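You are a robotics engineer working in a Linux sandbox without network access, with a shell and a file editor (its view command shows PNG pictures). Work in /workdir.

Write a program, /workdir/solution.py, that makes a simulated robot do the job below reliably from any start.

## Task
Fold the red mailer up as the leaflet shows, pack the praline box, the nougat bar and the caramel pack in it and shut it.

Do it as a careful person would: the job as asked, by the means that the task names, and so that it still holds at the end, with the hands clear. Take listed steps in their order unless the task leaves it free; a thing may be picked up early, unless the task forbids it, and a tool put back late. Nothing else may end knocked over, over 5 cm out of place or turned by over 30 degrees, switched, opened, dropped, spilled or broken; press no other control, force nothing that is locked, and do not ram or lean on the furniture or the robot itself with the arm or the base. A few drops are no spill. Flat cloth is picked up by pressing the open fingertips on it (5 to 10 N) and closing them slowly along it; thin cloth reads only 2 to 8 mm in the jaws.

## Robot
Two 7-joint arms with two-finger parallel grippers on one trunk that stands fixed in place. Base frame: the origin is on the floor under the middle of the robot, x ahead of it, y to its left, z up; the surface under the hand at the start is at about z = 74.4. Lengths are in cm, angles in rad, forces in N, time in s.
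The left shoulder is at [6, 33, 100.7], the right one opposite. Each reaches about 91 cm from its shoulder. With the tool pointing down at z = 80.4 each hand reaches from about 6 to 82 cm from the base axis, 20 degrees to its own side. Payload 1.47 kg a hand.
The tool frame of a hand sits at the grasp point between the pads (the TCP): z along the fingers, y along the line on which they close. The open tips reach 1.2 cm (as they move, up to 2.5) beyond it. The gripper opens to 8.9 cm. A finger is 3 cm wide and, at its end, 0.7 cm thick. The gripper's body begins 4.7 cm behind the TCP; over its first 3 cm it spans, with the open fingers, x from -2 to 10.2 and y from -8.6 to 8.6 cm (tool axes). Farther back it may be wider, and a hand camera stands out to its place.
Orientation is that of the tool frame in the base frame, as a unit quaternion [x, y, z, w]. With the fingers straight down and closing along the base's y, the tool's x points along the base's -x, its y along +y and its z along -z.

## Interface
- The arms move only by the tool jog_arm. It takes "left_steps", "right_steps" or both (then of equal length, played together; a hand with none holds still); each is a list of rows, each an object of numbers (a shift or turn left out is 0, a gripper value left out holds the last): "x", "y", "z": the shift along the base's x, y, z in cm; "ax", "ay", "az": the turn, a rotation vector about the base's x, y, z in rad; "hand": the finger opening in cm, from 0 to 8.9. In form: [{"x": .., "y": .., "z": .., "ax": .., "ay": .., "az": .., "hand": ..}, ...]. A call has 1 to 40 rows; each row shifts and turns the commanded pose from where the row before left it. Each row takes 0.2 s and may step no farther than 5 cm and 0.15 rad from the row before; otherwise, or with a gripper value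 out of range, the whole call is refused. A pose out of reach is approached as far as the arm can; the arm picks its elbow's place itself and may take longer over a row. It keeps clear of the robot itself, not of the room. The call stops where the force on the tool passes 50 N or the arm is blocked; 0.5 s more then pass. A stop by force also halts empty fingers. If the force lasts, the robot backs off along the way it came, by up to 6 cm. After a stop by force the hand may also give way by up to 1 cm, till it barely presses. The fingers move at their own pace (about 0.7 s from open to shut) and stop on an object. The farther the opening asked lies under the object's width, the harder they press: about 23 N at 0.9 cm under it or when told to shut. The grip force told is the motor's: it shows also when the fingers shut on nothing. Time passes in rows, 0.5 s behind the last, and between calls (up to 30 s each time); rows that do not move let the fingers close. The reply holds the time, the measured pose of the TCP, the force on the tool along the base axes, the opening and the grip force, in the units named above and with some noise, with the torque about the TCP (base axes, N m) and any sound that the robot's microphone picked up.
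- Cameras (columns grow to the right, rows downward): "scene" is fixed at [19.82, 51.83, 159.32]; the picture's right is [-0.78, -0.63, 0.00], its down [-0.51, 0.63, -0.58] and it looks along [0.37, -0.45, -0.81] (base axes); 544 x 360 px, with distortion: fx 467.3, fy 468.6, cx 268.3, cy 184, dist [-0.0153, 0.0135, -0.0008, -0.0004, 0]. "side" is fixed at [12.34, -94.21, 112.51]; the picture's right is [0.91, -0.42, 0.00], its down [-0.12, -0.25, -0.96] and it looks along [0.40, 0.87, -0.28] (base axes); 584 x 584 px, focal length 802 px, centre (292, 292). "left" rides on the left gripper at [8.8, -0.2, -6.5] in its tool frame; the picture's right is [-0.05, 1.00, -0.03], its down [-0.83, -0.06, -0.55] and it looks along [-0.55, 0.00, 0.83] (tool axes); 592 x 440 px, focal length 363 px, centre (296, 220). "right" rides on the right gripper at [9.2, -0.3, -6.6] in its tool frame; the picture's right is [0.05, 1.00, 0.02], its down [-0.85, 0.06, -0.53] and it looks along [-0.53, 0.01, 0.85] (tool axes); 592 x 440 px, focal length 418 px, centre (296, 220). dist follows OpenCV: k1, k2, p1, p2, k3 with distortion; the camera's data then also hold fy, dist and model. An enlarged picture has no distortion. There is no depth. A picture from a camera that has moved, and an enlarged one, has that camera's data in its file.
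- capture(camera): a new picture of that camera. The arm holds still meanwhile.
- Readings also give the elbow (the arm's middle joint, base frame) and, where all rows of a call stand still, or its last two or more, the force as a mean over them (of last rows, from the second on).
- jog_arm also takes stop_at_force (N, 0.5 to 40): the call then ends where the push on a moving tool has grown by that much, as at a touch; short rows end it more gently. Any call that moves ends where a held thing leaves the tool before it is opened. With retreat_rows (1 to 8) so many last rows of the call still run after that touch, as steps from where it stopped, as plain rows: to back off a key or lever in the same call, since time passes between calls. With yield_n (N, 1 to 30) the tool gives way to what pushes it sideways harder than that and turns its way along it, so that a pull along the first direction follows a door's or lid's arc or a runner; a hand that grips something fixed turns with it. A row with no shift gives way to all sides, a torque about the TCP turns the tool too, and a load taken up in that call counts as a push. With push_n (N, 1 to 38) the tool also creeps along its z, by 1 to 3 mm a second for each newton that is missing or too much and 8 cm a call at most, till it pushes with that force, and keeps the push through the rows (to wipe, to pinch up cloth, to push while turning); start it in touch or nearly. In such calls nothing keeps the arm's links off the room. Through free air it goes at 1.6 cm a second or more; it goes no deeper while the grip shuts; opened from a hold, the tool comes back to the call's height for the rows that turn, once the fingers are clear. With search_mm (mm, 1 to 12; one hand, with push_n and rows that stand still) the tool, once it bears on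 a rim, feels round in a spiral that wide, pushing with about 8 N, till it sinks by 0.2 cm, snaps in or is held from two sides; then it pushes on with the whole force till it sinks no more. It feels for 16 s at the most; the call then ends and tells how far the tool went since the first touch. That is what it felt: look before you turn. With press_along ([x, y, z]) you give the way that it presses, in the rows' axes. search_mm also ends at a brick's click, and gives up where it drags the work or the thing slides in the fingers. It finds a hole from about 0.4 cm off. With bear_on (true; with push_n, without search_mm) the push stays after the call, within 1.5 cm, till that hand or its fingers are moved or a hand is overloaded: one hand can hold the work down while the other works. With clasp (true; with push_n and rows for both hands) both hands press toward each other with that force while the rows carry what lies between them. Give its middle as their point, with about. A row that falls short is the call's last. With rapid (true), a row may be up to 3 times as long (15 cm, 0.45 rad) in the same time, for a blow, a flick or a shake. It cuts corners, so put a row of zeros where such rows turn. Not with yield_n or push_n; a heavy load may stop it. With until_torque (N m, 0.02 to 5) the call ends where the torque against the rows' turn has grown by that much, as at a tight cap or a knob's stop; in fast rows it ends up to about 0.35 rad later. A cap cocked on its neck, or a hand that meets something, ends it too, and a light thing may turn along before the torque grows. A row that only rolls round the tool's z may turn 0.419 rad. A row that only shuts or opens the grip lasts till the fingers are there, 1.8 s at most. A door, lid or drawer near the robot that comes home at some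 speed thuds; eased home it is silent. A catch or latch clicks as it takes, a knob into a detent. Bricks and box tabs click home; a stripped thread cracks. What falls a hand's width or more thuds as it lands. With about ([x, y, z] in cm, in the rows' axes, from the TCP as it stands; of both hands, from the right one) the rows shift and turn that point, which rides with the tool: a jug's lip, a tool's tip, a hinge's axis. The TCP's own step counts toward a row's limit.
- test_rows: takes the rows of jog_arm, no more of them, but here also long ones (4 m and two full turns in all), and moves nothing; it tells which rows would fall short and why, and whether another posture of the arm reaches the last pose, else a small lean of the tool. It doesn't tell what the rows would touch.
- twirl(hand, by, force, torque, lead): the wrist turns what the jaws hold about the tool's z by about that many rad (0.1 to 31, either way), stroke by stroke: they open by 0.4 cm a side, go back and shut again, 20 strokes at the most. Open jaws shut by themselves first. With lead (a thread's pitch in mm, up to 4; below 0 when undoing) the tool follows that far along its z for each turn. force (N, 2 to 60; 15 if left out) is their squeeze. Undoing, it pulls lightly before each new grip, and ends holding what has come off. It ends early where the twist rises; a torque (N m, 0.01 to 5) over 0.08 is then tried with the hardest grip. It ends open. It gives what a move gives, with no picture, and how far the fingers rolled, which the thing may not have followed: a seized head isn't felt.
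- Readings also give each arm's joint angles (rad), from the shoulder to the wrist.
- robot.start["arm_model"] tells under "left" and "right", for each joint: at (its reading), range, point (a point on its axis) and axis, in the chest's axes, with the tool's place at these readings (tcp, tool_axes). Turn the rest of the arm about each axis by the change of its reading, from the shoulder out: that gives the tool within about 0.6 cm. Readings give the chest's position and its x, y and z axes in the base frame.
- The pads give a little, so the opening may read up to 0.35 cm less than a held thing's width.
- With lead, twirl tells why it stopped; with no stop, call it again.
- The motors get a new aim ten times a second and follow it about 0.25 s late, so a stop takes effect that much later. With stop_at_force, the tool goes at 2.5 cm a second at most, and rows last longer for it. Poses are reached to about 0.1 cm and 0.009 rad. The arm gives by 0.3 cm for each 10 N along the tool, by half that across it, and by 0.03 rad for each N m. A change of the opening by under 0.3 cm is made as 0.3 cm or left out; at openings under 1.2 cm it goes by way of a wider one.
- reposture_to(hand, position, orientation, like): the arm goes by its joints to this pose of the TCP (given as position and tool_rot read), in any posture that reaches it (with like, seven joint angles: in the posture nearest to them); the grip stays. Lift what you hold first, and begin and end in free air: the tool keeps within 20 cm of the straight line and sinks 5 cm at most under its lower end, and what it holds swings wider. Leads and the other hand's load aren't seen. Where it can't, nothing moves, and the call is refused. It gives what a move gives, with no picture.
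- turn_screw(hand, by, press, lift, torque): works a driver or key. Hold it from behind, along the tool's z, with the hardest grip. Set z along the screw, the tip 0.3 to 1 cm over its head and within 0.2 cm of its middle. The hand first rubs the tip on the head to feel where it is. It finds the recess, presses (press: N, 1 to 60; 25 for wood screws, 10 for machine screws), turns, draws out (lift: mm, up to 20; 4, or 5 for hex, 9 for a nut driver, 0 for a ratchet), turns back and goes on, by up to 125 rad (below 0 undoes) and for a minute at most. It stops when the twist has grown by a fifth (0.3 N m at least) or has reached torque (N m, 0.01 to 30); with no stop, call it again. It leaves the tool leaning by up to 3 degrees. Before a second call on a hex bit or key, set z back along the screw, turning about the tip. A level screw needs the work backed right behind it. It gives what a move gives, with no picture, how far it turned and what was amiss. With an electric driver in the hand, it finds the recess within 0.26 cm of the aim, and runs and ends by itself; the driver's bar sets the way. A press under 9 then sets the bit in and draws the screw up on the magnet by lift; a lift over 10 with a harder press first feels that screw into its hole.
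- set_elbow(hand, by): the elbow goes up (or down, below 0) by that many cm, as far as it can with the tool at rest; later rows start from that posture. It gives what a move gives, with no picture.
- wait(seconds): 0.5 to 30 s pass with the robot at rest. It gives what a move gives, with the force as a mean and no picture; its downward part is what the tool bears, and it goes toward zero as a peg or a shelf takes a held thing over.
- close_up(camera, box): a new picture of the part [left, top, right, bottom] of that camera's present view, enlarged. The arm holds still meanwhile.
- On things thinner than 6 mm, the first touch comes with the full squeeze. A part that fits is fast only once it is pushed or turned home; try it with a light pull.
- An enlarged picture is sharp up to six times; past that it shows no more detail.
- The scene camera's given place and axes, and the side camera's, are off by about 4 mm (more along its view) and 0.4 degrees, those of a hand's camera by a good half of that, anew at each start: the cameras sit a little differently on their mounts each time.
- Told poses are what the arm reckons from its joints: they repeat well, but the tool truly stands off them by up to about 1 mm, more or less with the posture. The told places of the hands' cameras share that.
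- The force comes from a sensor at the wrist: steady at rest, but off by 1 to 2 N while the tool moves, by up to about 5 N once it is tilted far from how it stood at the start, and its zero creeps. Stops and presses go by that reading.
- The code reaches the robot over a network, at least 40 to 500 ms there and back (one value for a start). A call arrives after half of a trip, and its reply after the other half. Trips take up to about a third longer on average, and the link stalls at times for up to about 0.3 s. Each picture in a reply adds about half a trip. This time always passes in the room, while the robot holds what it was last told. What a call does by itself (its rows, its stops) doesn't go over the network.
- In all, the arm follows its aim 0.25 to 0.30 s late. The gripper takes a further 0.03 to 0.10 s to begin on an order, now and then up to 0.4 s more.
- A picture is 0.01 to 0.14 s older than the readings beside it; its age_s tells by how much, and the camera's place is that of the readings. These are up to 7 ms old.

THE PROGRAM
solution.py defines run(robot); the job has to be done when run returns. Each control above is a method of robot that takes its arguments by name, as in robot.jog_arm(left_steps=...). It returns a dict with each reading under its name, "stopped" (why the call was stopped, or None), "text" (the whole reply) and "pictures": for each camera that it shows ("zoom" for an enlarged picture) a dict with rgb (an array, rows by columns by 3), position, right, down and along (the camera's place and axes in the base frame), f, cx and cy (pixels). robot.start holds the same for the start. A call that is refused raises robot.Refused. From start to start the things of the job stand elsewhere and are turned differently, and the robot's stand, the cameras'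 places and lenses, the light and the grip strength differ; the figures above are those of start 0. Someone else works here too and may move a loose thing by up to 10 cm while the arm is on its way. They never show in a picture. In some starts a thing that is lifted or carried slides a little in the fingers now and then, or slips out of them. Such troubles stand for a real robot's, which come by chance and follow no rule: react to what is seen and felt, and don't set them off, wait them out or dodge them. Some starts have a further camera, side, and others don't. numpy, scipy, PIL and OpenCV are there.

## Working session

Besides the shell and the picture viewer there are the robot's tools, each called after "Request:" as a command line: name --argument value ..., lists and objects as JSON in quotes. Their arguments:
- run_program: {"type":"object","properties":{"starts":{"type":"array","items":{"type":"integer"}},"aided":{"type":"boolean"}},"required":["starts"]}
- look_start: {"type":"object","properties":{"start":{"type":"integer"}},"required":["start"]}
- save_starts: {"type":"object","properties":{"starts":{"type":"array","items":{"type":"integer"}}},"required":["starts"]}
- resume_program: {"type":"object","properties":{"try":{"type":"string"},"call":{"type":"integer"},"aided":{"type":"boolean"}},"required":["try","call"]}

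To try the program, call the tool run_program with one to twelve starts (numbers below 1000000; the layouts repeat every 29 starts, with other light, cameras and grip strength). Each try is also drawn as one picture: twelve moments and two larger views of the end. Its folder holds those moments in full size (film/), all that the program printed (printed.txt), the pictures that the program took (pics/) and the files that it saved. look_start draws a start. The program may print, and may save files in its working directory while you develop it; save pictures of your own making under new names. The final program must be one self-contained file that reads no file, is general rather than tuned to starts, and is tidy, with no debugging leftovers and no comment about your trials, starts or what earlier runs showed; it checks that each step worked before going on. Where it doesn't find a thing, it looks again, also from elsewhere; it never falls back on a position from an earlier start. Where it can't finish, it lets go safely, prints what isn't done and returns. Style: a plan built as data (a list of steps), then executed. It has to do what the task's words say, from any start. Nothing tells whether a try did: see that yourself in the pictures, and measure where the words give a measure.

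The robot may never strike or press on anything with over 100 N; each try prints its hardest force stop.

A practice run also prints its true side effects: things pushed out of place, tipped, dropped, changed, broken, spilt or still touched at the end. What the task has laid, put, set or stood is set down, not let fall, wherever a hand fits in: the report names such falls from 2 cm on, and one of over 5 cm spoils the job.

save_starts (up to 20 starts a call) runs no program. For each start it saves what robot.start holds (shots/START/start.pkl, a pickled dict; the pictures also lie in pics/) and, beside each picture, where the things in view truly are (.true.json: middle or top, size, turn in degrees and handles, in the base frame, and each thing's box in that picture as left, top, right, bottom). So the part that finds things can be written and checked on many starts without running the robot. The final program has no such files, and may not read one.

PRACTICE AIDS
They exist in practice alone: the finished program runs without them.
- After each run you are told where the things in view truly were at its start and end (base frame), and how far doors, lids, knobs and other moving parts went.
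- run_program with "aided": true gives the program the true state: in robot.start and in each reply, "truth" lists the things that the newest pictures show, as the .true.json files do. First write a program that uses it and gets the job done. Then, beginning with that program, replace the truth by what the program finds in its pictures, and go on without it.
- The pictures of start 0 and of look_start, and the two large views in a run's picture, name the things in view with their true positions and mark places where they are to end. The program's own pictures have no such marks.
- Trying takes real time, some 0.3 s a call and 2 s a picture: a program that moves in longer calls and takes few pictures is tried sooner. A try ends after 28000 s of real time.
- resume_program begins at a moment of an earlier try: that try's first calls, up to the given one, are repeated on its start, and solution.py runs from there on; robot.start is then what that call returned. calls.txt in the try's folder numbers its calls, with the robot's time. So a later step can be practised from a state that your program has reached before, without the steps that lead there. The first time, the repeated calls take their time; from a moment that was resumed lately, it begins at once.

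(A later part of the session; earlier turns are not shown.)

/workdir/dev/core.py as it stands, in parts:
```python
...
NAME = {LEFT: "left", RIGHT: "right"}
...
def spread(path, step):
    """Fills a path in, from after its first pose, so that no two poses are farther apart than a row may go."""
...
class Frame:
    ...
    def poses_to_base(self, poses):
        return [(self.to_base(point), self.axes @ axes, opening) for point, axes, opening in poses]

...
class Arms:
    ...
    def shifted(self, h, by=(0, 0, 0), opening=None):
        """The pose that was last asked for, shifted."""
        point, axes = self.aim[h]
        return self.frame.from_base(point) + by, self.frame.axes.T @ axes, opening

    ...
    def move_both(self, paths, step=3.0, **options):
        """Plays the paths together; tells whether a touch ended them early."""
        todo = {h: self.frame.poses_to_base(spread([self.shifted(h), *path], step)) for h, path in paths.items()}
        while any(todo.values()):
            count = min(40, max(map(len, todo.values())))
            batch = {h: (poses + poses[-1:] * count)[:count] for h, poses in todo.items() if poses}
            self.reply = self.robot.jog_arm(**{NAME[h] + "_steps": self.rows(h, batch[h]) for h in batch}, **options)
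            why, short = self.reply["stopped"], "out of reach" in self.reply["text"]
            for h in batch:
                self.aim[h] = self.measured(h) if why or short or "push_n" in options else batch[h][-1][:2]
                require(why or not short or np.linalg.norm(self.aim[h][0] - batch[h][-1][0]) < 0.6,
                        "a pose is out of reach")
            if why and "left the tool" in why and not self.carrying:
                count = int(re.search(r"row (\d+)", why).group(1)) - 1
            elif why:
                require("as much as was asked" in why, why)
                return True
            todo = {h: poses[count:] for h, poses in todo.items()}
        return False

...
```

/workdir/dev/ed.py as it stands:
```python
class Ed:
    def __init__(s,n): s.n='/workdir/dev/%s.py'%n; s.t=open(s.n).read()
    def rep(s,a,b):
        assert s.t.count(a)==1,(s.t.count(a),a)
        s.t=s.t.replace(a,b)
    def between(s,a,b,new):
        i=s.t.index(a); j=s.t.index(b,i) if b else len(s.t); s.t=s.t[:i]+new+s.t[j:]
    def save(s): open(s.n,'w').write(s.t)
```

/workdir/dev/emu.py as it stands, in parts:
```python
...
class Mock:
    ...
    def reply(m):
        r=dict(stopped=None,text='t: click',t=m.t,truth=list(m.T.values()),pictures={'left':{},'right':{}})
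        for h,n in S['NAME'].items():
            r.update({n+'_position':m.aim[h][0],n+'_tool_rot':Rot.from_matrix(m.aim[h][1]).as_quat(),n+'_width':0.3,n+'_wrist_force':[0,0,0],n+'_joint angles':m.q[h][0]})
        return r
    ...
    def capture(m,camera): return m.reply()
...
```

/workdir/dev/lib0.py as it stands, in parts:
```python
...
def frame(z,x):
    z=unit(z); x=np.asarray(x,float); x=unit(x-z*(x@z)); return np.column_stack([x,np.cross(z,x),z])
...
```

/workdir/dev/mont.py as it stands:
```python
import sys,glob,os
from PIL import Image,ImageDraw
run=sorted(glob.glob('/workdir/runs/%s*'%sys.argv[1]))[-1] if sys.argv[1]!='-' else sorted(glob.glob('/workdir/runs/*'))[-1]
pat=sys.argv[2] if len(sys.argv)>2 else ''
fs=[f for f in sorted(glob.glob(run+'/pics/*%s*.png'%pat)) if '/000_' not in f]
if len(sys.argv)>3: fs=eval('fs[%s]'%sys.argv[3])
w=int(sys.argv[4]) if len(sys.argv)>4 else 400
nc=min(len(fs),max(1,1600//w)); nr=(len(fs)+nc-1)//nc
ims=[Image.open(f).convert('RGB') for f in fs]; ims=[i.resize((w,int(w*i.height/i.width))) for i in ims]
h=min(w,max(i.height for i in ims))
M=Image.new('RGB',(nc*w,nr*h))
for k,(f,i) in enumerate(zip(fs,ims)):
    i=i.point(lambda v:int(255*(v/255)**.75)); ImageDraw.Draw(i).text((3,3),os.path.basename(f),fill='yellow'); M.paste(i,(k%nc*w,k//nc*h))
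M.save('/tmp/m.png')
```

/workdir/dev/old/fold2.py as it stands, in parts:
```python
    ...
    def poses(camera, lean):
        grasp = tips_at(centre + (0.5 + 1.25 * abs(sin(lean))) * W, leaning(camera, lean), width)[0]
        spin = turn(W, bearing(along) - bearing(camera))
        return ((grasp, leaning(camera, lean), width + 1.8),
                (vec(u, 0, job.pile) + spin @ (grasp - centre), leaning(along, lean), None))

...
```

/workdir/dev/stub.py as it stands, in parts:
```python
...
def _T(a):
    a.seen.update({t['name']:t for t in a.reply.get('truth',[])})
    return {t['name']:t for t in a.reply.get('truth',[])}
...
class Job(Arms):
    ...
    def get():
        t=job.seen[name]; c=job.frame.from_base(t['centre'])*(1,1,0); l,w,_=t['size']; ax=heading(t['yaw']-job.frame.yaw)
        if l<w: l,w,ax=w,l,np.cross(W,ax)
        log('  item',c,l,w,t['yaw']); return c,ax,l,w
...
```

Request:
run_program --starts '[0,4,9,12]' --aided true

```text
start 0: the program crashed; ended at 11 s after 5 calls; force stops 0; side effects: none; picture: runs/049_start0/film.png
truly, at the start (base frame, cm): red mailer middle [42.8, 3.3, 74.5], turned -87.0 degrees; praline box middle [51.5, -40.5, 75.2], turned -27.0 degrees; red mailer inside top [43.2, 3.3, 74.7], turned -87.0 degrees; nougat bar middle [48.7, -27.8, 75.1], turned -26.0 degrees; caramel pack middle [35.9, -27.1, 75.2], turned 119.0 degrees; red mailer front wall middle [33.5, 2.8, 74.5], turned to 0.0 degrees (shut 90.0, open 0.0); red mailer left front ear middle [32.9, 14.4, 74.5], turned to -0.0 degrees (shut 90.0, open 0.0); red mailer left outer wall middle [42.1, 16.1, 74.5], turned to -0.0 degrees (shut 90.0, open 0.0); red mailer back wall middle [52.1, 3.8, 74.5], turned to -0.0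 degrees (shut 90.0, open 0.0); red mailer right front ear middle [34.2, -8.8, 74.5], turned to -0.0 degrees (shut 90.0, open 0.0); red mailer right outer wall middle [43.5, -9.5, 74.5], turned to -0.0 degrees (shut 90.0, open 0.0); red mailer left wall top middle [41.9, 19.9, 74.5], turned to 0.0 degrees (shut 90.0, open 0.0); red mailer left back ear middle [51.4, 15.4, 74.5], turned to 0.0 degrees (shut 90.0, open 0.0); red mailer right wall top middle [43.7, -13.3, 74.5], turned to 0.0 degrees (shut 90.0, open 0.0); red mailer right back ear middle [52.6, -7.8, 74.5], turned to 0.0 degrees (shut 90.0, open 0.0); red mailer left inner wall middle [41.7, 23.6, 74.5], turned to 0.0 degrees (shut 90.0, open 0.0)
truly, at the end (base frame, cm): red mailer middle [42.8, 3.3, 74.5], turned -87.0 degrees; praline box middle [51.5, -40.5, 75.2], turned -27.0 degrees; red mailer inside top [43.2, 3.3, 74.7], turned -87.0 degrees; nougat bar middle [48.7, -27.8, 75.1], turned -26.0 degrees; caramel pack middle [35.9, -27.1, 75.2], turned 119.0 degrees; red mailer left wall top middle [41.9, 19.9, 74.5], turned to 0.0 degrees (shut 90.0, open 0.0); red mailer left outer wall middle [42.1, 16.1, 74.5], turned to -0.0 degrees (shut 90.0, open 0.0); red mailer left inner wall middle [41.7, 23.6, 74.5], turned to 0.0 degrees (shut 90.0, open 0.0)
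truly, parts that move: red mailer front wall turns from 90 (shut) to 0 (open) degrees: 0 at the start, 0 to 0 on the way, 0 at the end; red mailer left front ear turns from 90 (shut) to 0 (open) degrees: -0 at the start, -0 to -0 on the way, -0 at the end; red mailer left outer wall turns from 90 (shut) to 0 (open) degrees: -0 at the start, -0 to -0 on the way, -0 at the end; red mailer back wall turns from 90 (shut) to 0 (open) degrees: -0 at the start, -0 to -0 on the way, -0 at the end; red mailer right front ear turns from 90 (shut) to 0 (open) degrees: -0 at the start, -0 to -0 on the way, -0 at the end; red mailer right outer wall turns from 90 (shut) to 0 (open) degrees: -0 at the start, -0 to -0 on the way, -0 at the end; red mailer left wall top turns from 90 (shut) to 0 (open) degrees: 0 at the start, 0 to 0 on the way, 0 at the end; red mailer left back ear turns from 90 (shut) to 0 (open) degrees: 0 at the start, 0 to 0 on the way, 0 at the end
STOP find the flat mailer KeyError('left_position')
Traceback (most recent call last):
  File "solution.py", line 891, in run
    try: step(job,*args); break
         ~~~~^^^^^^^^^^^
  File "solution.py", line 418, in find_blank
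    if job.spot_blank(LEFT):
       ~~~~~~~~~~~~~~^^^^^^
  File "solution.py", line 872, in spot_blank
    s.view(h); m=s.seen['red mailer']; s.frame=Frame((*m['centre'][:2],m['foot_top_z'][0]),m['yaw']%180-90); return True
    ~~~~~~^^^
  File "solution.py", line 870, in view
    s.pics.append(dict(pic=p,h=h,step=s.step,raised=set(s.raised),truth=dict(s.seen),frame=(s.frame.origin,s.frame.yaw),tool=s.measured(h),width=s.width(h),carry=s.carrying))
                                                                                                                             ~~~~~~~~~~^^^
  File "solution.py", line 217, in measured
    return (np.array(self.reply[NAME[h] + "_position"], float),
                     ~~~~~~~~~~^^^^^^^^^^^^^^^^^^^^^^^
KeyError: 'left_position'

During handling of the above exception, another exception occurred:

Traceback (most recent call last):
  File "solution.py", line 898, in run
    builtins.print('STOP',job.step,repr(e)[:200]); log(traceback.format_exc()[-700:],job.joints(1),job.joints(-1))
                                                                                     ~~~~~~~~~~^^^
  File "solution.py", line 867, in joints
    def joints(s,h): return s.reply[NAME[h]+'_joint angles']
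                            ~~~~~~~^^^^^^^^^^^^^^^^^^^^^^^^^
KeyError: 'left_joint angles'

start 4: the program crashed; ended at 11 s after 6 calls; force stops 0; side effects: none; picture: runs/049_start4/film.png
truly, at the start (base frame, cm): red mailer middle [56.7, 24.1, 74.5], turned -137.0 degrees; praline box middle [46.6, -4.7, 75.2], turned 89.0 degrees; red mailer inside top [57.0, 23.8, 74.7], turned -137.0 degrees; nougat bar middle [72.8, -9.4, 75.1], turned -125.0 degrees; caramel pack middle [54.9, -19.4, 75.1], turned 171.0 degrees; red mailer right inner wall middle [41.9, 10.1, 74.5], turned to 0.0 degrees (shut 90.0, open 0.0); red mailer right front ear middle [41.9, 22.8, 74.5], turned to -0.0 degrees (shut 90.0, open 0.0); red mailer right lid wing middle [61.6, 3.2, 74.5], turned to 0.0 degrees (shut 90.0, open 0.0); red mailer right outer wall middle [47.4, 15.3, 74.5], turned to -0.0 degrees (shut 90.0, open 0.0); red mailer right back ear middle [54.5, 9.4, 74.5], turned to 0.0 degrees (shut 90.0, open 0.0); red mailer right wall top middle [44.6, 12.7, 74.5], turned to 0.0 degrees (shut 90.0, open 0.0); red mailer front wall middle [50.3, 30.9, 74.5], turned to 0.0 degrees (shut 90.0, open 0.0); red mailer back wall middle [63.1, 17.3, 74.5], turned to -0.0 degrees (shut 90.0, open 0.0); red mailer lid middle [69.4, 10.6, 74.5], turned to -0.0 degrees (shut 90.0, open 0.0); red mailer left front ear middle [58.8, 38.8, 74.5], turned to -0.0 degrees (shut 90.0, open 0.0); red mailer tuck flap middle [75.5, 4.2, 74.5], turned to -0.0 degrees (shut 90.0, open 0.0)
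truly, at the end (base frame, cm): red mailer middle [56.7, 24.1, 74.5], turned -137.0 degrees; praline box middle [46.6, -4.7, 75.2], turned 89.0 degrees; red mailer inside top [57.0, 23.8, 74.7], turned -137.0 degrees; nougat bar middle [72.8, -9.4, 75.1], turned -125.0 degrees; caramel pack middle [54.9, -19.4, 75.1], turned 171.0 degrees; red mailer right front ear middle [41.9, 22.8, 74.5], turned to -0.0 degrees (shut 90.0, open 0.0); red mailer right outer wall middle [47.4, 15.3, 74.5], turned to -0.0 degrees (shut 90.0, open 0.0); red mailer right wall top middle [44.6, 12.7, 74.5], turned to 0.0 degrees (shut 90.0, open 0.0)
truly, parts that move: red mailer right inner wall turns from 90 (shut) to 0 (open) degrees: 0 at the start, 0 to 0 on the way, 0 at the end; red mailer right front ear turns from 90 (shut) to 0 (open) degrees: -0 at the start, -0 to -0 on the way, -0 at the end; red mailer right lid wing turns from 90 (shut) to 0 (open) degrees: 0 at the start, 0 to 0 on the way, 0 at the end; red mailer right outer wall turns from 90 (shut) to 0 (open) degrees: -0 at the start, -0 to -0 on the way, -0 at the end; red mailer right back ear turns from 90 (shut) to 0 (open) degrees: 0 at the start, 0 to 0 on the way, 0 at the end; red mailer right wall top turns from 90 (shut) to 0 (open) degrees: 0 at the start, 0 to 0 on the way, 0 at the end; red mailer front wall turns from 90 (shut) to 0 (open) degrees: 0 at the start, 0 to 0 on the way, 0 at the end; red mailer back wall turns from 90 (shut) to 0 (open) degrees: -0 at the start, -0 to -0 on the way, -0 at the end
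STOP find the flat mailer KeyError('left_position')
Traceback (most recent call last):
  File "solution.py", line 891, in run
    try: step(job,*args); break
         ~~~~^^^^^^^^^^^
  File "solution.py", line 418, in find_blank
    if job.spot_blank(LEFT):
       ~~~~~~~~~~~~~~^^^^^^
  File "solution.py", line 872, in spot_blank
    s.view(h); m=s.seen['red mailer']; s.frame=Frame((*m['centre'][:2],m['foot_top_z'][0]),m['yaw']%180-90); return True
    ~~~~~~^^^
  File "solution.py", line 870, in view
    s.pics.append(dict(pic=p,h=h,step=s.step,raised=set(s.raised),truth=dict(s.seen),frame=(s.frame.origin,s.frame.yaw),tool=s.measured(h),width=s.width(h),carry=s.carrying))
                                                                                                                             ~~~~~~~~~~^^^
  File "solution.py", line 217, in measured
    return (np.array(self.reply[NAME[h] + "_position"], float),
                     ~~~~~~~~~~^^^^^^^^^^^^^^^^^^^^^^^
KeyError: 'left_position'

During handling of the above exception, another exception occurred:

Traceback (most recent call last):
  File "solution.py", line 898, in run
    builtins.print('STOP',job.step,repr(e)[:200]); log(traceback.format_exc()[-700:],job.joints(1),job.joints(-1))
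                                                                                     ~~~~~~~~~~^^^
  File "solution.py", line 867, in joints
    def joints(s,h): return s.reply[NAME[h]+'_joint angles']
                            ~~~~~~~^^^^^^^^^^^^^^^^^^^^^^^^^
KeyError: 'left_joint angles'

start 9: the program crashed; ended at 14 s after 7 calls; force stops 0; side effects: none; picture: runs/049_start9/film.png
truly, at the start (base frame, cm): red mailer middle [43.8, 24.8, 74.6], turned -71.0 degrees; praline box middle [62.9, -10.2, 75.2], turned -171.0 degrees; red mailer inside top [44.2, 25.0, 74.7], turned -71.0 degrees; nougat bar middle [42.9, -5.2, 75.2], turned -174.0 degrees; caramel pack middle [37.4, -23.4, 75.2], turned -169.0 degrees; red mailer back wall middle [52.7, 27.8, 74.6], turned to -0.0 degrees (shut 90.0, open 0.0); red mailer left outer wall middle [39.7, 37.0, 74.6], turned to -0.0 degrees (shut 90.0, open 0.0); red mailer left back ear middle [48.8, 38.8, 74.6], turned to 0.0 degrees (shut 90.0, open 0.0); red mailer front wall middle [34.9, 21.9, 74.6], turned to 0.0 degrees (shut 90.0, open 0.0); red mailer left wall top middle [38.5, 40.6, 74.6], turned to 0.0 degrees (shut 90.0, open 0.0); red mailer left front ear middle [31.3, 32.9, 74.6], turned to -0.0 degrees (shut 90.0, open 0.0); red mailer right outer wall middle [47.9, 12.7, 74.6], turned to -0.0 degrees (shut 90.0, open 0.0); red mailer right back ear middle [56.2, 16.8, 74.6], turned to 0.0 degrees (shut 90.0, open 0.0); red mailer lid middle [61.4, 30.7, 74.6], turned to -0.0 degrees (shut 90.0, open 0.0); red mailer left inner wall middle [37.3, 44.1, 74.6], turned to 0.0 degrees (shut 90.0, open 0.0); red mailer left lid wing middle [58.0, 41.0, 74.6], turned to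 0.0 degrees (shut 90.0, open 0.0)
truly, at the end (base frame, cm): red mailer middle [43.8, 24.8, 74.6], turned -71.0 degrees; praline box middle [62.9, -10.2, 75.2], turned -171.0 degrees; red mailer inside top [44.2, 25.0, 74.7], turned -71.0 degrees; nougat bar middle [42.9, -5.2, 75.2], turned -174.0 degrees; caramel pack middle [37.4, -23.4, 75.2], turned -169.0 degrees; red mailer right outer wall middle [47.9, 12.7, 74.6], turned to -0.0 degrees (shut 90.0, open 0.0)
truly, parts that move: red mailer back wall turns from 90 (shut) to 0 (open) degrees: -0 at the start, -0 to -0 on the way, -0 at the end; red mailer left outer wall turns from 90 (shut) to 0 (open) degrees: -0 at the start, -0 to -0 on the way, -0 at the end; red mailer left back ear turns from 90 (shut) to 0 (open) degrees: 0 at the start, 0 to 0 on the way, 0 at the end; red mailer front wall turns from 90 (shut) to 0 (open) degrees: 0 at the start, 0 to 0 on the way, 0 at the end; red mailer left wall top turns from 90 (shut) to 0 (open) degrees: 0 at the start, 0 to 0 on the way, 0 at the end; red mailer left front ear turns from 90 (shut) to 0 (open) degrees: -0 at the start, -0 to -0 on the way, -0 at the end; red mailer right outer wall turns from 90 (shut) to 0 (open) degrees: -0 at the start, -0 to -0 on the way, -0 at the end; red mailer right back ear turns from 90 (shut) to 0 (open) degrees: 0 at the start, 0 to 0 on the way, 0 at the end
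STOP find the flat mailer KeyError('left_position')
Traceback (most recent call last):
  File "solution.py", line 891, in run
    try: step(job,*args); break
         ~~~~^^^^^^^^^^^
  File "solution.py", line 418, in find_blank
    if job.spot_blank(LEFT):
       ~~~~~~~~~~~~~~^^^^^^
  File "solution.py", line 872, in spot_blank
    s.view(h); m=s.seen['red mailer']; s.frame=Frame((*m['centre'][:2],m['foot_top_z'][0]),m['yaw']%180-90); return True
    ~~~~~~^^^
  File "solution.py", line 870, in view
    s.pics.append(dict(pic=p,h=h,step=s.step,raised=set(s.raised),truth=dict(s.seen),frame=(s.frame.origin,s.frame.yaw),tool=s.measured(h),width=s.width(h),carry=s.carrying))
                                                                                                                             ~~~~~~~~~~^^^
  File "solution.py", line 217, in measured
    return (np.array(self.reply[NAME[h] + "_position"], float),
                     ~~~~~~~~~~^^^^^^^^^^^^^^^^^^^^^^^
KeyError: 'left_position'

During handling of the above exception, another exception occurred:

Traceback (most recent call last):
  File "solution.py", line 898, in run
    builtins.print('STOP',job.step,repr(e)[:200]); log(traceback.format_exc()[-700:],job.joints(1),job.joints(-1))
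                                                                                     ~~~~~~~~~~^^^
  File "solution.py", line 867, in joints
    def joints(s,h): return s.reply[NAME[h]+'_joint angles']
                            ~~~~~~~^^^^^^^^^^^^^^^^^^^^^^^^^
KeyError: 'left_joint angles'

start 12: the program crashed; ended at 14 s after 7 calls; force stops 0; side effects: none; picture: runs/049_start12/film.png
truly, at the start (base frame, cm): red mailer middle [34.3, 18.2, 74.8], turned -87.0 degrees; praline box middle [51.4, -15.2, 75.5], turned 44.0 degrees; red mailer inside top [34.7, 18.2, 75.0], turned -87.0 degrees; nougat bar middle [37.4, -12.7, 75.4], turned 76.0 degrees; caramel pack middle [50.8, -0.5, 75.4], turned -3.0 degrees; red mailer left back ear middle [42.9, 30.2, 74.8], turned to 0.0 degrees (shut 90.0, open 0.0); red mailer left lid wing middle [52.3, 29.9, 74.8], turned to 0.0 degrees (shut 90.0, open 0.0); red mailer back wall middle [43.6, 18.6, 74.8], turned to -0.0 degrees (shut 90.0, open 0.0); red mailer lid middle [52.8, 19.1, 74.8], turned to -0.0 degrees (shut 90.0, open 0.0); red mailer left outer wall middle [33.7, 31.0, 74.8], turned to -0.0 degrees (shut 90.0, open 0.0); red mailer left wall top middle [33.5, 34.7, 74.8], turned to 0.0 degrees (shut 90.0, open 0.0); red mailer left inner wall middle [33.3, 38.5, 74.8], turned to 0.0 degrees (shut 90.0, open 0.0); red mailer tuck flap middle [61.6, 19.5, 74.8], turned to -0.0 degrees (shut 90.0, open 0.0); red mailer left front ear middle [24.5, 29.3, 74.8], turned to -0.0 degrees (shut 90.0, open 0.0); red mailer right back ear middle [44.1, 7.0, 74.8], turned to 0.0 degrees (shut 90.0, open 0.0); red mailer right lid wing middle [53.4, 8.3, 74.8], turned to 0.0 degrees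 (shut 90.0, open 0.0)
truly, at the end (base frame, cm): red mailer middle [34.3, 18.2, 74.8], turned -87.0 degrees; praline box middle [51.4, -15.2, 75.5], turned 44.0 degrees; red mailer inside top [34.7, 18.2, 75.0], turned -87.0 degrees; nougat bar middle [37.4, -12.7, 75.4], turned 76.0 degrees; caramel pack middle [50.8, -0.5, 75.4], turned -3.0 degrees; red mailer back wall middle [43.6, 18.6, 74.8], turned to -0.0 degrees (shut 90.0, open 0.0); red mailer lid middle [52.8, 19.1, 74.8], turned to -0.0 degrees (shut 90.0, open 0.0)
truly, parts that move: red mailer left back ear turns from 90 (shut) to 0 (open) degrees: 0 at the start, 0 to 0 on the way, 0 at the end; red mailer left lid wing turns from 90 (shut) to 0 (open) degrees: 0 at the start, 0 to 0 on the way, 0 at the end; red mailer back wall turns from 90 (shut) to 0 (open) degrees: -0 at the start, -0 to -0 on the way, -0 at the end; red mailer lid turns from 90 (shut) to 0 (open) degrees: -0 at the start, -0 to -0 on the way, -0 at the end; red mailer left outer wall turns from 90 (shut) to 0 (open) degrees: -0 at the start, -0 to -0 on the way, -0 at the end; red mailer left wall top turns from 90 (shut) to 0 (open) degrees: 0 at the start, 0 to 0 on the way, 0 at the end; red mailer left inner wall turns from 90 (shut) to 0 (open) degrees: 0 at the start, 0 to 0 on the way, 0 at the end; red mailer tuck flap turns from 90 (shut) to 0 (open) degrees: -0 at the start, -0 to -0 on the way, -0 at the end
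STOP find the flat mailer KeyError('left_position')
Traceback (most recent call last):
  File "solution.py", line 891, in run
    try: step(job,*args); break
         ~~~~^^^^^^^^^^^
  File "solution.py", line 418, in find_blank
    if job.spot_blank(LEFT):
       ~~~~~~~~~~~~~~^^^^^^
  File "solution.py", line 872, in spot_blank
    s.view(h); m=s.seen['red mailer']; s.frame=Frame((*m['centre'][:2],m['foot_top_z'][0]),m['yaw']%180-90); return True
    ~~~~~~^^^
  File "solution.py", line 870, in view
    s.pics.append(dict(pic=p,h=h,step=s.step,raised=set(s.raised),truth=dict(s.seen),frame=(s.frame.origin,s.frame.yaw),tool=s.measured(h),width=s.width(h),carry=s.carrying))
                                                                                                                             ~~~~~~~~~~^^^
  File "solution.py", line 217, in measured
    return (np.array(self.reply[NAME[h] + "_position"], float),
                     ~~~~~~~~~~^^^^^^^^^^^^^^^^^^^^^^^
KeyError: 'left_position'

During handling of the above exception, another exception occurred:

Traceback (most recent call last):
  File "solution.py", line 898, in run
    builtins.print('STOP',job.step,repr(e)[:200]); log(traceback.format_exc()[-700:],job.joints(1),job.joints(-1))
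                                                                                     ~~~~~~~~~~^^^
  File "solution.py", line 867, in joints
    def joints(s,h): return s.reply[NAME[h]+'_joint angles']
                            ~~~~~~~^^^^^^^^^^^^^^^^^^^^^^^^^
KeyError: 'left_joint angles'
```

```bash
cd /workdir/dev; python3 - <<'E'
from ed import Ed
t=Ed('stub')
t.rep("s.reply=s.robot.capture(camera=NAME[h]); p=dict(s.reply['pictures'][NAME[h]]); _T(s)","r=s.robot.capture(camera=NAME[h]); p=dict(r['pictures'][NAME[h]]); s.reply={**s.reply,'truth':r.get('truth',[])}; _T(s)")
t.save()
E
./mk
```

```text
(no output)
```

Request:
run_program --starts '[9]' --aided true

```text
start 9: the program ran to its end; ended at 54 s after 30 calls; force stops 0; side effects: none; picture: runs/050_start9/film.png
truly, at the start (base frame, cm): red mailer middle [43.8, 24.8, 74.6], turned -71.0 degrees; praline box middle [62.9, -10.2, 75.2], turned -171.0 degrees; red mailer inside top [44.2, 25.0, 74.7], turned -71.0 degrees; nougat bar middle [42.9, -5.2, 75.2], turned -174.0 degrees; caramel pack middle [37.4, -23.4, 75.2], turned -169.0 degrees; red mailer back wall middle [52.7, 27.8, 74.6], turned to -0.0 degrees (shut 90.0, open 0.0); red mailer left outer wall middle [39.7, 37.0, 74.6], turned to -0.0 degrees (shut 90.0, open 0.0); red mailer left back ear middle [48.8, 38.8, 74.6], turned to 0.0 degrees (shut 90.0, open 0.0); red mailer front wall middle [34.9, 21.9, 74.6], turned to 0.0 degrees (shut 90.0, open 0.0); red mailer left wall top middle [38.5, 40.6, 74.6], turned to 0.0 degrees (shut 90.0, open 0.0); red mailer left front ear middle [31.3, 32.9, 74.6], turned to -0.0 degrees (shut 90.0, open 0.0); red mailer right outer wall middle [47.9, 12.7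, 74.6], turned to -0.0 degrees (shut 90.0, open 0.0); red mailer right back ear middle [56.2, 16.8, 74.6], turned to 0.0 degrees (shut 90.0, open 0.0); red mailer lid middle [61.4, 30.7, 74.6], turned to -0.0 degrees (shut 90.0, open 0.0); red mailer left inner wall middle [37.3, 44.1, 74.6], turned to 0.0 degrees (shut 90.0, open 0.0); red mailer left lid wing middle [58.0, 41.0, 74.6], turned to 0.0 degrees (shut 90.0, open 0.0)
truly, at the end (base frame, cm): red mailer middle [43.9, 24.9, 74.6], turned -71.0 degrees; praline box middle [62.9, -10.2, 75.2], turned -171.0 degrees; red mailer inside top [44.2, 25.0, 74.7], turned -71.0 degrees; nougat bar middle [42.9, -5.2, 75.2], turned -174.0 degrees; caramel pack middle [37.4, -23.4, 75.2], turned -169.0 degrees; red mailer right outer wall middle [47.9, 12.8, 74.6], turned to 0.0 degrees (shut 90.0, open 0.0); red mailer front wall middle [35.0, 21.9, 74.6], turned to 0.0 degrees (shut 90.0, open 0.0); red mailer back wall middle [52.7, 27.9, 74.6], turned to -0.0 degrees (shut 90.0, open 0.0); red mailer right front ear middle [38.8, 10.9, 74.6], turned to 0.0 degrees (shut 90.0, open 0.0); red mailer right back ear middle [56.3, 16.8, 74.6], turned to 0.0 degrees (shut 90.0, open 0.0); red mailer right wall top middle [49.1, 9.2, 74.6], turned to -0.0 degrees (shut 90.0, open 0.0); red mailer right inner wall middle [50.3, 5.6, 74.6], turned to -0.0 degrees (shut 90.0, open 0.0); red mailer left outer wall middle [39.8, 37.0, 74.6], turned to 0.0 degrees (shut 90.0, open 0.0); red mailer left front ear middle [31.4, 33.0, 74.6], turned to 0.0 degrees (shut 90.0, open 0.0); red mailer left back ear middle [48.9, 38.9, 74.6], turned to 0.0 degrees (shut 90.0, open 0.0); red mailer lid middle [61.4, 30.8, 74.6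], turned to 0.0 degrees (shut 90.0, open 0.0)
truly, parts that move: red mailer back wall turns from 90 (shut) to 0 (open) degrees: -0 at the start, -0 to -0 on the way, -0 at the end; red mailer left outer wall turns from 90 (shut) to 0 (open) degrees: -0 at the start, -0 to -0 on the way, 0 at the end; red mailer left back ear turns from 90 (shut) to 0 (open) degrees: 0 at the start, 0 to 0 on the way, 0 at the end; red mailer front wall turns from 90 (shut) to 0 (open) degrees: 0 at the start, 0 to 0 on the way, 0 at the end; red mailer left wall top turns from 90 (shut) to 0 (open) degrees: 0 at the start, 0 to 0 on the way, 0 at the end; red mailer left front ear turns from 90 (shut) to 0 (open) degrees: -0 at the start, -0 to -0 on the way, 0 at the end; red mailer right outer wall turns from 90 (shut) to 0 (open) degrees: -0 at the start, -0 to -0 on the way, 0 at the end; red mailer right back ear turns from 90 (shut) to 0 (open) degrees: 0 at the start, 0 to 0 on the way, 0 at the end
STOP raise the front wall Refused('row 1 steps farther than a row can; nothing moved')
```

```bash
cd /workdir; cut -c1-200 $(ls -d runs/* | tail -1)/log.txt
```

```text
== find the flat mailer 0 0
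  way 0.30 0  [-4.2 12.8  0.4] 19/0 
  way 0.30 0  [-4.2 12.8  0.4] 19/0 
  way 0.30 0  [0.  0.  0.2] 0/0 
  way 0.30 0  [0.  0.  0.2] 0/0 
== bring it within reach 19 32
  look  [0.2 0.2 0.2] 0/0 
== raise the front wall 26 45
  way 0.30 (-1, 35, 70, 0)  [0.  0.  0.2] 0/0 
   ! 27 jog_arm ['stopped in row 3 (right hand): the held thing left the tool; the commanded pose is now the measured one']
e
    return self.move_both({h: path}, step, **options)
           ~~~~~~~~~~~~~~^^^^^^^^^^^^^^^^^^^^^^^^^^^^
  File "solution.py", line 254, in move_both
    self.reply = self.robot.jog_arm(**{NAME[h] + "_steps": self.rows(h, batch[h]) for h in batch}, **options)
                 ~~~~~~~~~~~~~~~~~~^^^^^^^^^^^^^^^^^^^^^^^^^^^^^^^^^^^^^^^^^^^^^^^^^^^^^^^^^^^^^^^^^^^^^^^^^^
  File "solution.py", line 859, in f
    rep=getattr(s.r,k)(**w); s.n+=1
           ~~~~~~~~~~~~^^
Refused: row 1 steps farther than a row can; nothing moved
 [-0.389, -0.576, -0.005, 2.314, -0.002, 1.403, 1.513] [0.775, 0.665, 0.122, 1.534, 0.312, 0.792, 1.904]
```

```bash
cd /workdir/dev; python3 - <<'E'
from ed import Ed
c=Ed('core')
c.between("        todo = {h: self.frame.poses_to_base","            self.reply = self.robot.jog_arm",'''        while any(paths.values()):
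            paths = {h: spread([self.shifted(h), *path], step) for h, path in paths.items() if path}
            count = min(40, max(map(len, paths.values())))
            batch = {h: self.frame.poses_to_base((path + path[-1:] * count)[:count]) for h, path in paths.items()}
''')
c.rep("todo = {h: poses[count:] for h, poses in todo.items()}","paths = {h: path[count:] for h, path in paths.items()}")
c.save()
E
./mk; python3 emu.py 9
```

```text
9 (43.8, 24.8, 19) t=904 rep=61 {rfw (-1,35,70,0)} {rbw (1,35,80,39)} 
      
```

Request:
run_program --starts '[9]' --aided true

```text
start 9: the program ran to its end; ended at 602 s after 225 calls; force stops 0; side effects: sweets box left side is still touched; sweets box left inner is still touched; sweets box right front ear is still touched; sweets box right back ear is still touched; picture: runs/051_start9/film.png
truly, at the start (base frame, cm): red mailer middle [43.8, 24.8, 74.6], turned -71.0 degrees; praline box middle [62.9, -10.2, 75.2], turned -171.0 degrees; red mailer inside top [44.2, 25.0, 74.7], turned -71.0 degrees; nougat bar middle [42.9, -5.2, 75.2], turned -174.0 degrees; caramel pack middle [37.4, -23.4, 75.2], turned -169.0 degrees; red mailer back wall middle [52.7, 27.8, 74.6], turned to -0.0 degrees (shut 90.0, open 0.0); red mailer left outer wall middle [39.7, 37.0, 74.6], turned to -0.0 degrees (shut 90.0, open 0.0); red mailer left back ear middle [48.8, 38.8, 74.6], turned to 0.0 degrees (shut 90.0, open 0.0); red mailer front wall middle [34.9, 21.9, 74.6], turned to 0.0 degrees (shut 90.0, open 0.0); red mailer left wall top middle [38.5, 40.6, 74.6], turned to 0.0 degrees (shut 90.0, open 0.0); red mailer left front ear middle [31.3, 32.9, 74.6], turned to -0.0 degrees (shut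 90.0, open 0.0); red mailer right outer wall middle [47.9, 12.7, 74.6], turned to -0.0 degrees (shut 90.0, open 0.0); red mailer right back ear middle [56.2, 16.8, 74.6], turned to 0.0 degrees (shut 90.0, open 0.0); red mailer lid middle [61.4, 30.7, 74.6], turned to -0.0 degrees (shut 90.0, open 0.0); red mailer left inner wall middle [37.3, 44.1, 74.6], turned to 0.0 degrees (shut 90.0, open 0.0); red mailer left lid wing middle [58.0, 41.0, 74.6], turned to 0.0 degrees (shut 90.0, open 0.0)
truly, at the end (base frame, cm): red mailer middle [43.9, 27.4, 78.6], turned -69.0 degrees; praline box middle [62.9, -10.2, 75.2], turned -171.0 degrees; red mailer inside top [44.3, 27.5, 78.7], turned -69.0 degrees; nougat bar middle [42.9, -5.2, 75.2], turned -174.0 degrees; caramel pack middle [37.4, -23.4, 75.2], turned -169.0 degrees; red mailer left inner wall middle [41.9, 32.8, 84.9], turned to 102.0 degrees (shut 90.0, open 0.0); red mailer left outer wall middle [41.1, 34.8, 84.8], turned to 88.8 degrees (shut 90.0, open 0.0); red mailer left wall top middle [41.6, 33.6, 88.2], turned to 53.8 degrees (shut 90.0, open 0.0); red mailer left back ear middle [44.8, 35.7, 84.8], turned to 89.3 degrees (shut 90.0, open 0.0); red mailer right outer wall middle [48.2, 15.9, 75.2], turned to 9.1 degrees (shut 90.0, open 0.0); red mailer right front ear middle [43.5, 17.5, 79.5], turned to 102.9 degrees (shut 90.0, open 0.0); red mailer right back ear middle [51.7, 18.5, 78.8], turned to 55.2 degrees (shut 90.0, open 0.0); red mailer left front ear middle [37.8, 33.1, 84.8], turned to 89.3 degrees (shut 90.0, open 0.0); red mailer right wall top middle [49.5, 12.4, 74.7], turned to 4.4 degrees (shut 90.0, open 0.0); red mailer right inner wall middle [50.8, 8.9, 74.6], turned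 to 3.9 degrees (shut 90.0, open 0.0); red mailer left lid wing middle [48.8, 36.1, 93.8], turned to 1.2 degrees (shut 90.0, open 0.0)
truly, parts that move: red mailer back wall turns from 90 (shut) to 0 (open) degrees: -0 at the start, -0.1 to 132.2 on the way, 90.5 at the end; red mailer left outer wall turns from 90 (shut) to 0 (open) degrees: -0 at the start, -0 to 90.4 on the way, 88.8 at the end; red mailer left back ear turns from 90 (shut) to 0 (open) degrees: 0 at the start, 0 to 155 on the way, 89.3 at the end; red mailer front wall turns from 90 (shut) to 0 (open) degrees: 0 at the start, 0 to 132.8 on the way, 82.5 at the end; red mailer left wall top turns from 90 (shut) to 0 (open) degrees: 0 at the start, 0 to 69 on the way, 53.8 at the end; red mailer left front ear turns from 90 (shut) to 0 (open) degrees: -0 at the start, -1.9 to 157.8 on the way, 89.3 at the end; red mailer right outer wall turns from 90 (shut) to 0 (open) degrees: -0 at the start, -5.2 to 9.9 on the way, 9.1 at the end; red mailer right back ear turns from 90 (shut) to 0 (open) degrees: 0 at the start, -3.7 to 153.6 on the way, 55.2 at the end
roll the left inner wall in the tabs did not click home
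STOP roll the left inner wall in Trouble('the tabs did not click home')
```

```bash
cd /workdir; grep -v -E "left the tool|way 0.30 0 " $(ls -d runs/* | tail -1)/log.txt | cut -c1-170
```

```text
== find the flat mailer 0 0
== bring it within reach 19 32
  look  [0.1 0.1 0.2] 0/0 
== raise the front wall 26 45
  way 0.30 (-1, 35, 70, 0)  [0.  0.  0.2] 0/0 
  look  [0.  0.  0.2] 0/0 
  level 0.39 r F[0.8 0.5 0.8] w8.60 [0.  0.  0.2] 0/0 
  bite 0.20 r F[ 0.7 -1.7  0.8] w8.64 [0.  0.  0.2] 0/0 
  bite 0.46 r F[ 1.7 -4.1  0.4] w8.68 [0.  0.  0.2] 0/0 
  bite 0.54 r F[ 1.3 -4.7  0.9] w8.68 [0.  0.  0.2] 0/0 
  top r F[ 0.2 -3.1  4.8] w8.72 [0.  0.  0.2] -1/0 RFE=67
  taken r F[0.6 2.  0.2] w0.32 [0.  0.  0.2] 0/0 RFE=64
  up r F[-2.3  1.7 -1.3] w0.28 [0.  0.  0.2] 0/0 FW=68 RFE=65
  both l F[-0.4  0.4  0. ] w0.28 r F[-0.3 -0.4  1.5] w0.28 [0.1 0.1 0.3] 0/1 FW=68 RFE=64
  over l F[-0.1 -0.8  4. ] w0.28 [ 0.2 -0.1  0.4] 1/1 FW=132 RFE=7 ROW=-5
== raise the back wall 69 156
  way 0.30 (1, 35, 80, 39)  [-0.2 -0.2  0.2] 0/0 FW=79 RFE=14
  look  [-0.  -0.1  0.2] 0/0 FW=79 RFE=14
  level 0.43 l F[-0.9  0.1  1.6] w8.60 [0.  0.  0.2] 0/0 FW=79 RFE=14
  bite 0.20 l F[-0.1  2.9 -0.3] w8.64 [0.  0.  0.2] 0/0 FW=79 RFE=14
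  bite 0.37 l F[-0.2  5.3 -0.1] w8.68 [0.  0.  0.2] 0/0 FW=79 RFE=14
  top l F[-2.5  2.6  3.2] w8.68 [0.  0.  0.2] 0/0 FW=79 LBE=67 RFE=14
  taken l F[-0.8 -2.6  1.2] w0.32 [ 0.1 -0.   0.2] 0/0 FW=79 LBE=64 RFE=14
  up l F[ 3.6 -0.4 -0.6] w0.32 [0.1 0.1 0.2] 0/0 BW=78 FW=78 LBE=65 RFE=14
  both r F[ 0.7 -0.2  0.1] w0.32 l F[-0.4 -0.4  0.6] w0.32 [-0.1  0.1  0.2] 0/0 BW=78 LBE=65
  over r F[ 1.8 -0.1  5.5] w0.36 [-0.1  0.3  0.9] -1/4 BW=129 FW=78 RBE=-4 RFE=15 ROW=3
== fold the right back ear in 110 267
  look  [0.3 0.4 0.2] -2/0 BW=74 FW=77 LBE=15 RFE=15
  swept r F[-0.6 -0.6  0.1] w0.00 [ 0.1 -0.   0.2] 1/0 BW=60 FW=76 LBE=15 RBE=154 RFE=15
  spring 0.68 r F[ 0.7  0.1 -0.1] w0.00 [ 0.1 -0.   0.2] 1/0 BW=60 FW=76 LBE=15 RFE=15
== fold the right front ear in 128 319
  look  [ 0.1 -0.   0.2] 1/0 BW=60 FW=76 LBE=15 RFE=15
  swept r F[ 0.4 -0.4  0. ] w0.00 [0.  0.  0.2] 0/0 BW=60 FW=66 LBE=15 RFE=157
  spring 0.62 r F[-0.5  0.3 -0.1] w0.00 [0.  0.  0.2] 0/0 BW=59 FW=66 LBE=15 RBE=74
== fold the left back ear in 140 361
  look  [0.1 0.1 0.2] 0/0 BW=59 FW=66 LBE=15 RBE=74
  swept l F[-0.4  0.6 -0.1] w0.00 [0.  0.  0.2] 0/0 BW=61 FW=66 LBE=155 RBE=74
  spring 0.78 l F[ 0.6 -0.2 -0.5] w0.00 [0.  0.  0.2] 0/0 BW=61 FW=66 RBE=74
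== fold the left front ear in 160 416
  look  [0.  0.  0.2] 0/0 BW=61 FW=66 RBE=74
  swept l F[ 0.4  0.5 -0.1] w0.00 [0.  0.  0.2] 0/0 BW=61 FW=67 LFE=158 RBE=74
  spring 0.58 l F[-0.5 -0.2 -0.3] w0.00 [0.  0.  0.2] 0/0 BW=55 FW=67 LBE=74 RBE=74
== raise the left side wall 172 456
  look  [0.  0.1 0.2] 0/0 BW=55 FW=67 LBE=74 RBE=74
  level 1.03 l F[0.5 0.6 0.8] w8.68 [0.  0.  0.2] 0/0 BW=55 FW=67 LBE=75 RBE=74
  bite 0.20 l F[2.2 1.1 1.2] w8.68 [0.  0.  0.2] 0/0 BW=55 FW=67 LBE=75 RBE=74
  bite 0.65 l F[1.7 7.  0.6] w8.81 [ 0.1 -0.   0.2] 0/0 BW=55 FW=67 LBE=75 RBE=74
  top l F[ 1.8  2.8 -1.2] w8.68 [ 0.1 -0.   0.2] 0/0 BW=55 FW=67 LBE=75 LIW=18 LWT=49 RBE=74
  taken l F[ 1.  -8.6 -0.5] w0.32 [0.  0.1 0.2] 0/0 BW=55 FW=67 LBE=75 LIW=19 LOW=5 LWT=38 RBE=74
  88 l F[ 1.   2.5 -7.4] w0.32 [0.1 0.3 0.7] 0/3 BW=55 FW=67 LWT=8 RBE=74 ROW=4
== roll the left inner wall in 194 517
  on ears r F[-0.8 -1.1  1.8] w8.92 [0.  0.1 0.2] 0/0 BW=57 FW=67 LIW=7 LOW=48 LWT=20 RBE=74
  drawn 5.54 r F[ 0.  -1.3  2.4] w2.60 [0.1 0.2 0.2] 0/0 BW=69 FW=75 LIW=6 LWT=20 RBE=73 RFE=100
  rolled l F[-4.2 -5.4 20.5] w2.52 [0.9 0.  0.2] 4/0 LIW=113 LWT=44 RBE=73 RFE=122
  press 6.22 l F[-3.  -1.4 15.4] w1.92 [0.8 0.1 0.2] 4/0 LIW=117 LWT=49 RBE=72 RFE=122
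  press 6.13 l F[ 0.4  2.6 11.7] w1.76 [0.9 0.  0.2] 4/0 LIW=117 LWT=54 RBE=72 RFE=122
  press 5.91 l F[-5.8  6.9 24.3] w1.72 [0.9 0.  0.2] 4/0 LIW=116 LWT=56 RBE=72 RFE=122
  press 5.22 l F[-1.6  8.3 17.6] w1.48 [0.9 0.  0.2] 4/0 LIW=121 LWT=59 RBE=72 RFE=122
  press 4.53 l F[-1.7 10.1 18.9] w1.64 [0.9 0.  0.2] 4/0 LIW=120 LWT=60 RBE=71 RFE=122
  press 3.89 l F[-7.9 11.  37.4] w1.64 [0.9 0.  0.2] 4/0 LIW=119 LWT=61 RBE=72 RFE=123
  press 3.80 l F[-3.4  9.8 36.5] w1.64 [0.9 0.  0.2] 4/0 FW=82 LIW=114 LWT=66 RBE=72 RFE=123
  press 3.72 l F[-8.9  8.2 43.5] w1.48 [0.9 0.  0.2] 4/0 FW=82 LIW=110 LWT=69 RBE=72 RFE=123
  TROUBLE the tabs did not click home l F[-0.1  1.4 -1.2] w3.00 r F[-0.3 -2.   0. ] w2.39 [0.4 1.9 4.2] 3/18 LIW=102 LWT=54 RBE=55 RFE=103 RIW=4 ROW=10 RWT=4
Traceback (most recent call last):
  File "solution.py", line 891, in run
    try: step(job,*args); break
         ~~~~^^^^^^^^^^^
  File "solution.py", line 726, in roll_side
    require(clicked, "the tabs did not click home")
    ~~~~~~~^^^^^^^^^^^^^^^^^^^^^^^^^^^^^^^^^^^^^^^^
  File "solution.py", line 33, in require
    raise Trouble(complaint)
<run_path>.Trouble: the tabs did not click home
 [0.904, -0.562, -1.012, 2.761, -1.044, 0.606, -2.115] [0.808, 0.771, 0.063, 1.482, 0.052, 0.834, 2.073]
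```

```bash
cd /workdir; grep -l -i "click" runs/*/printed.txt; sed -n '/^def hold_ears/,/^def pack/p' dev/old/fold.py | head -90; python3 dev/mont.py - '' '-2:' 700
```

```text
runs/041_start0/printed.txt
runs/042_start0/printed.txt
runs/051_start9/printed.txt
```

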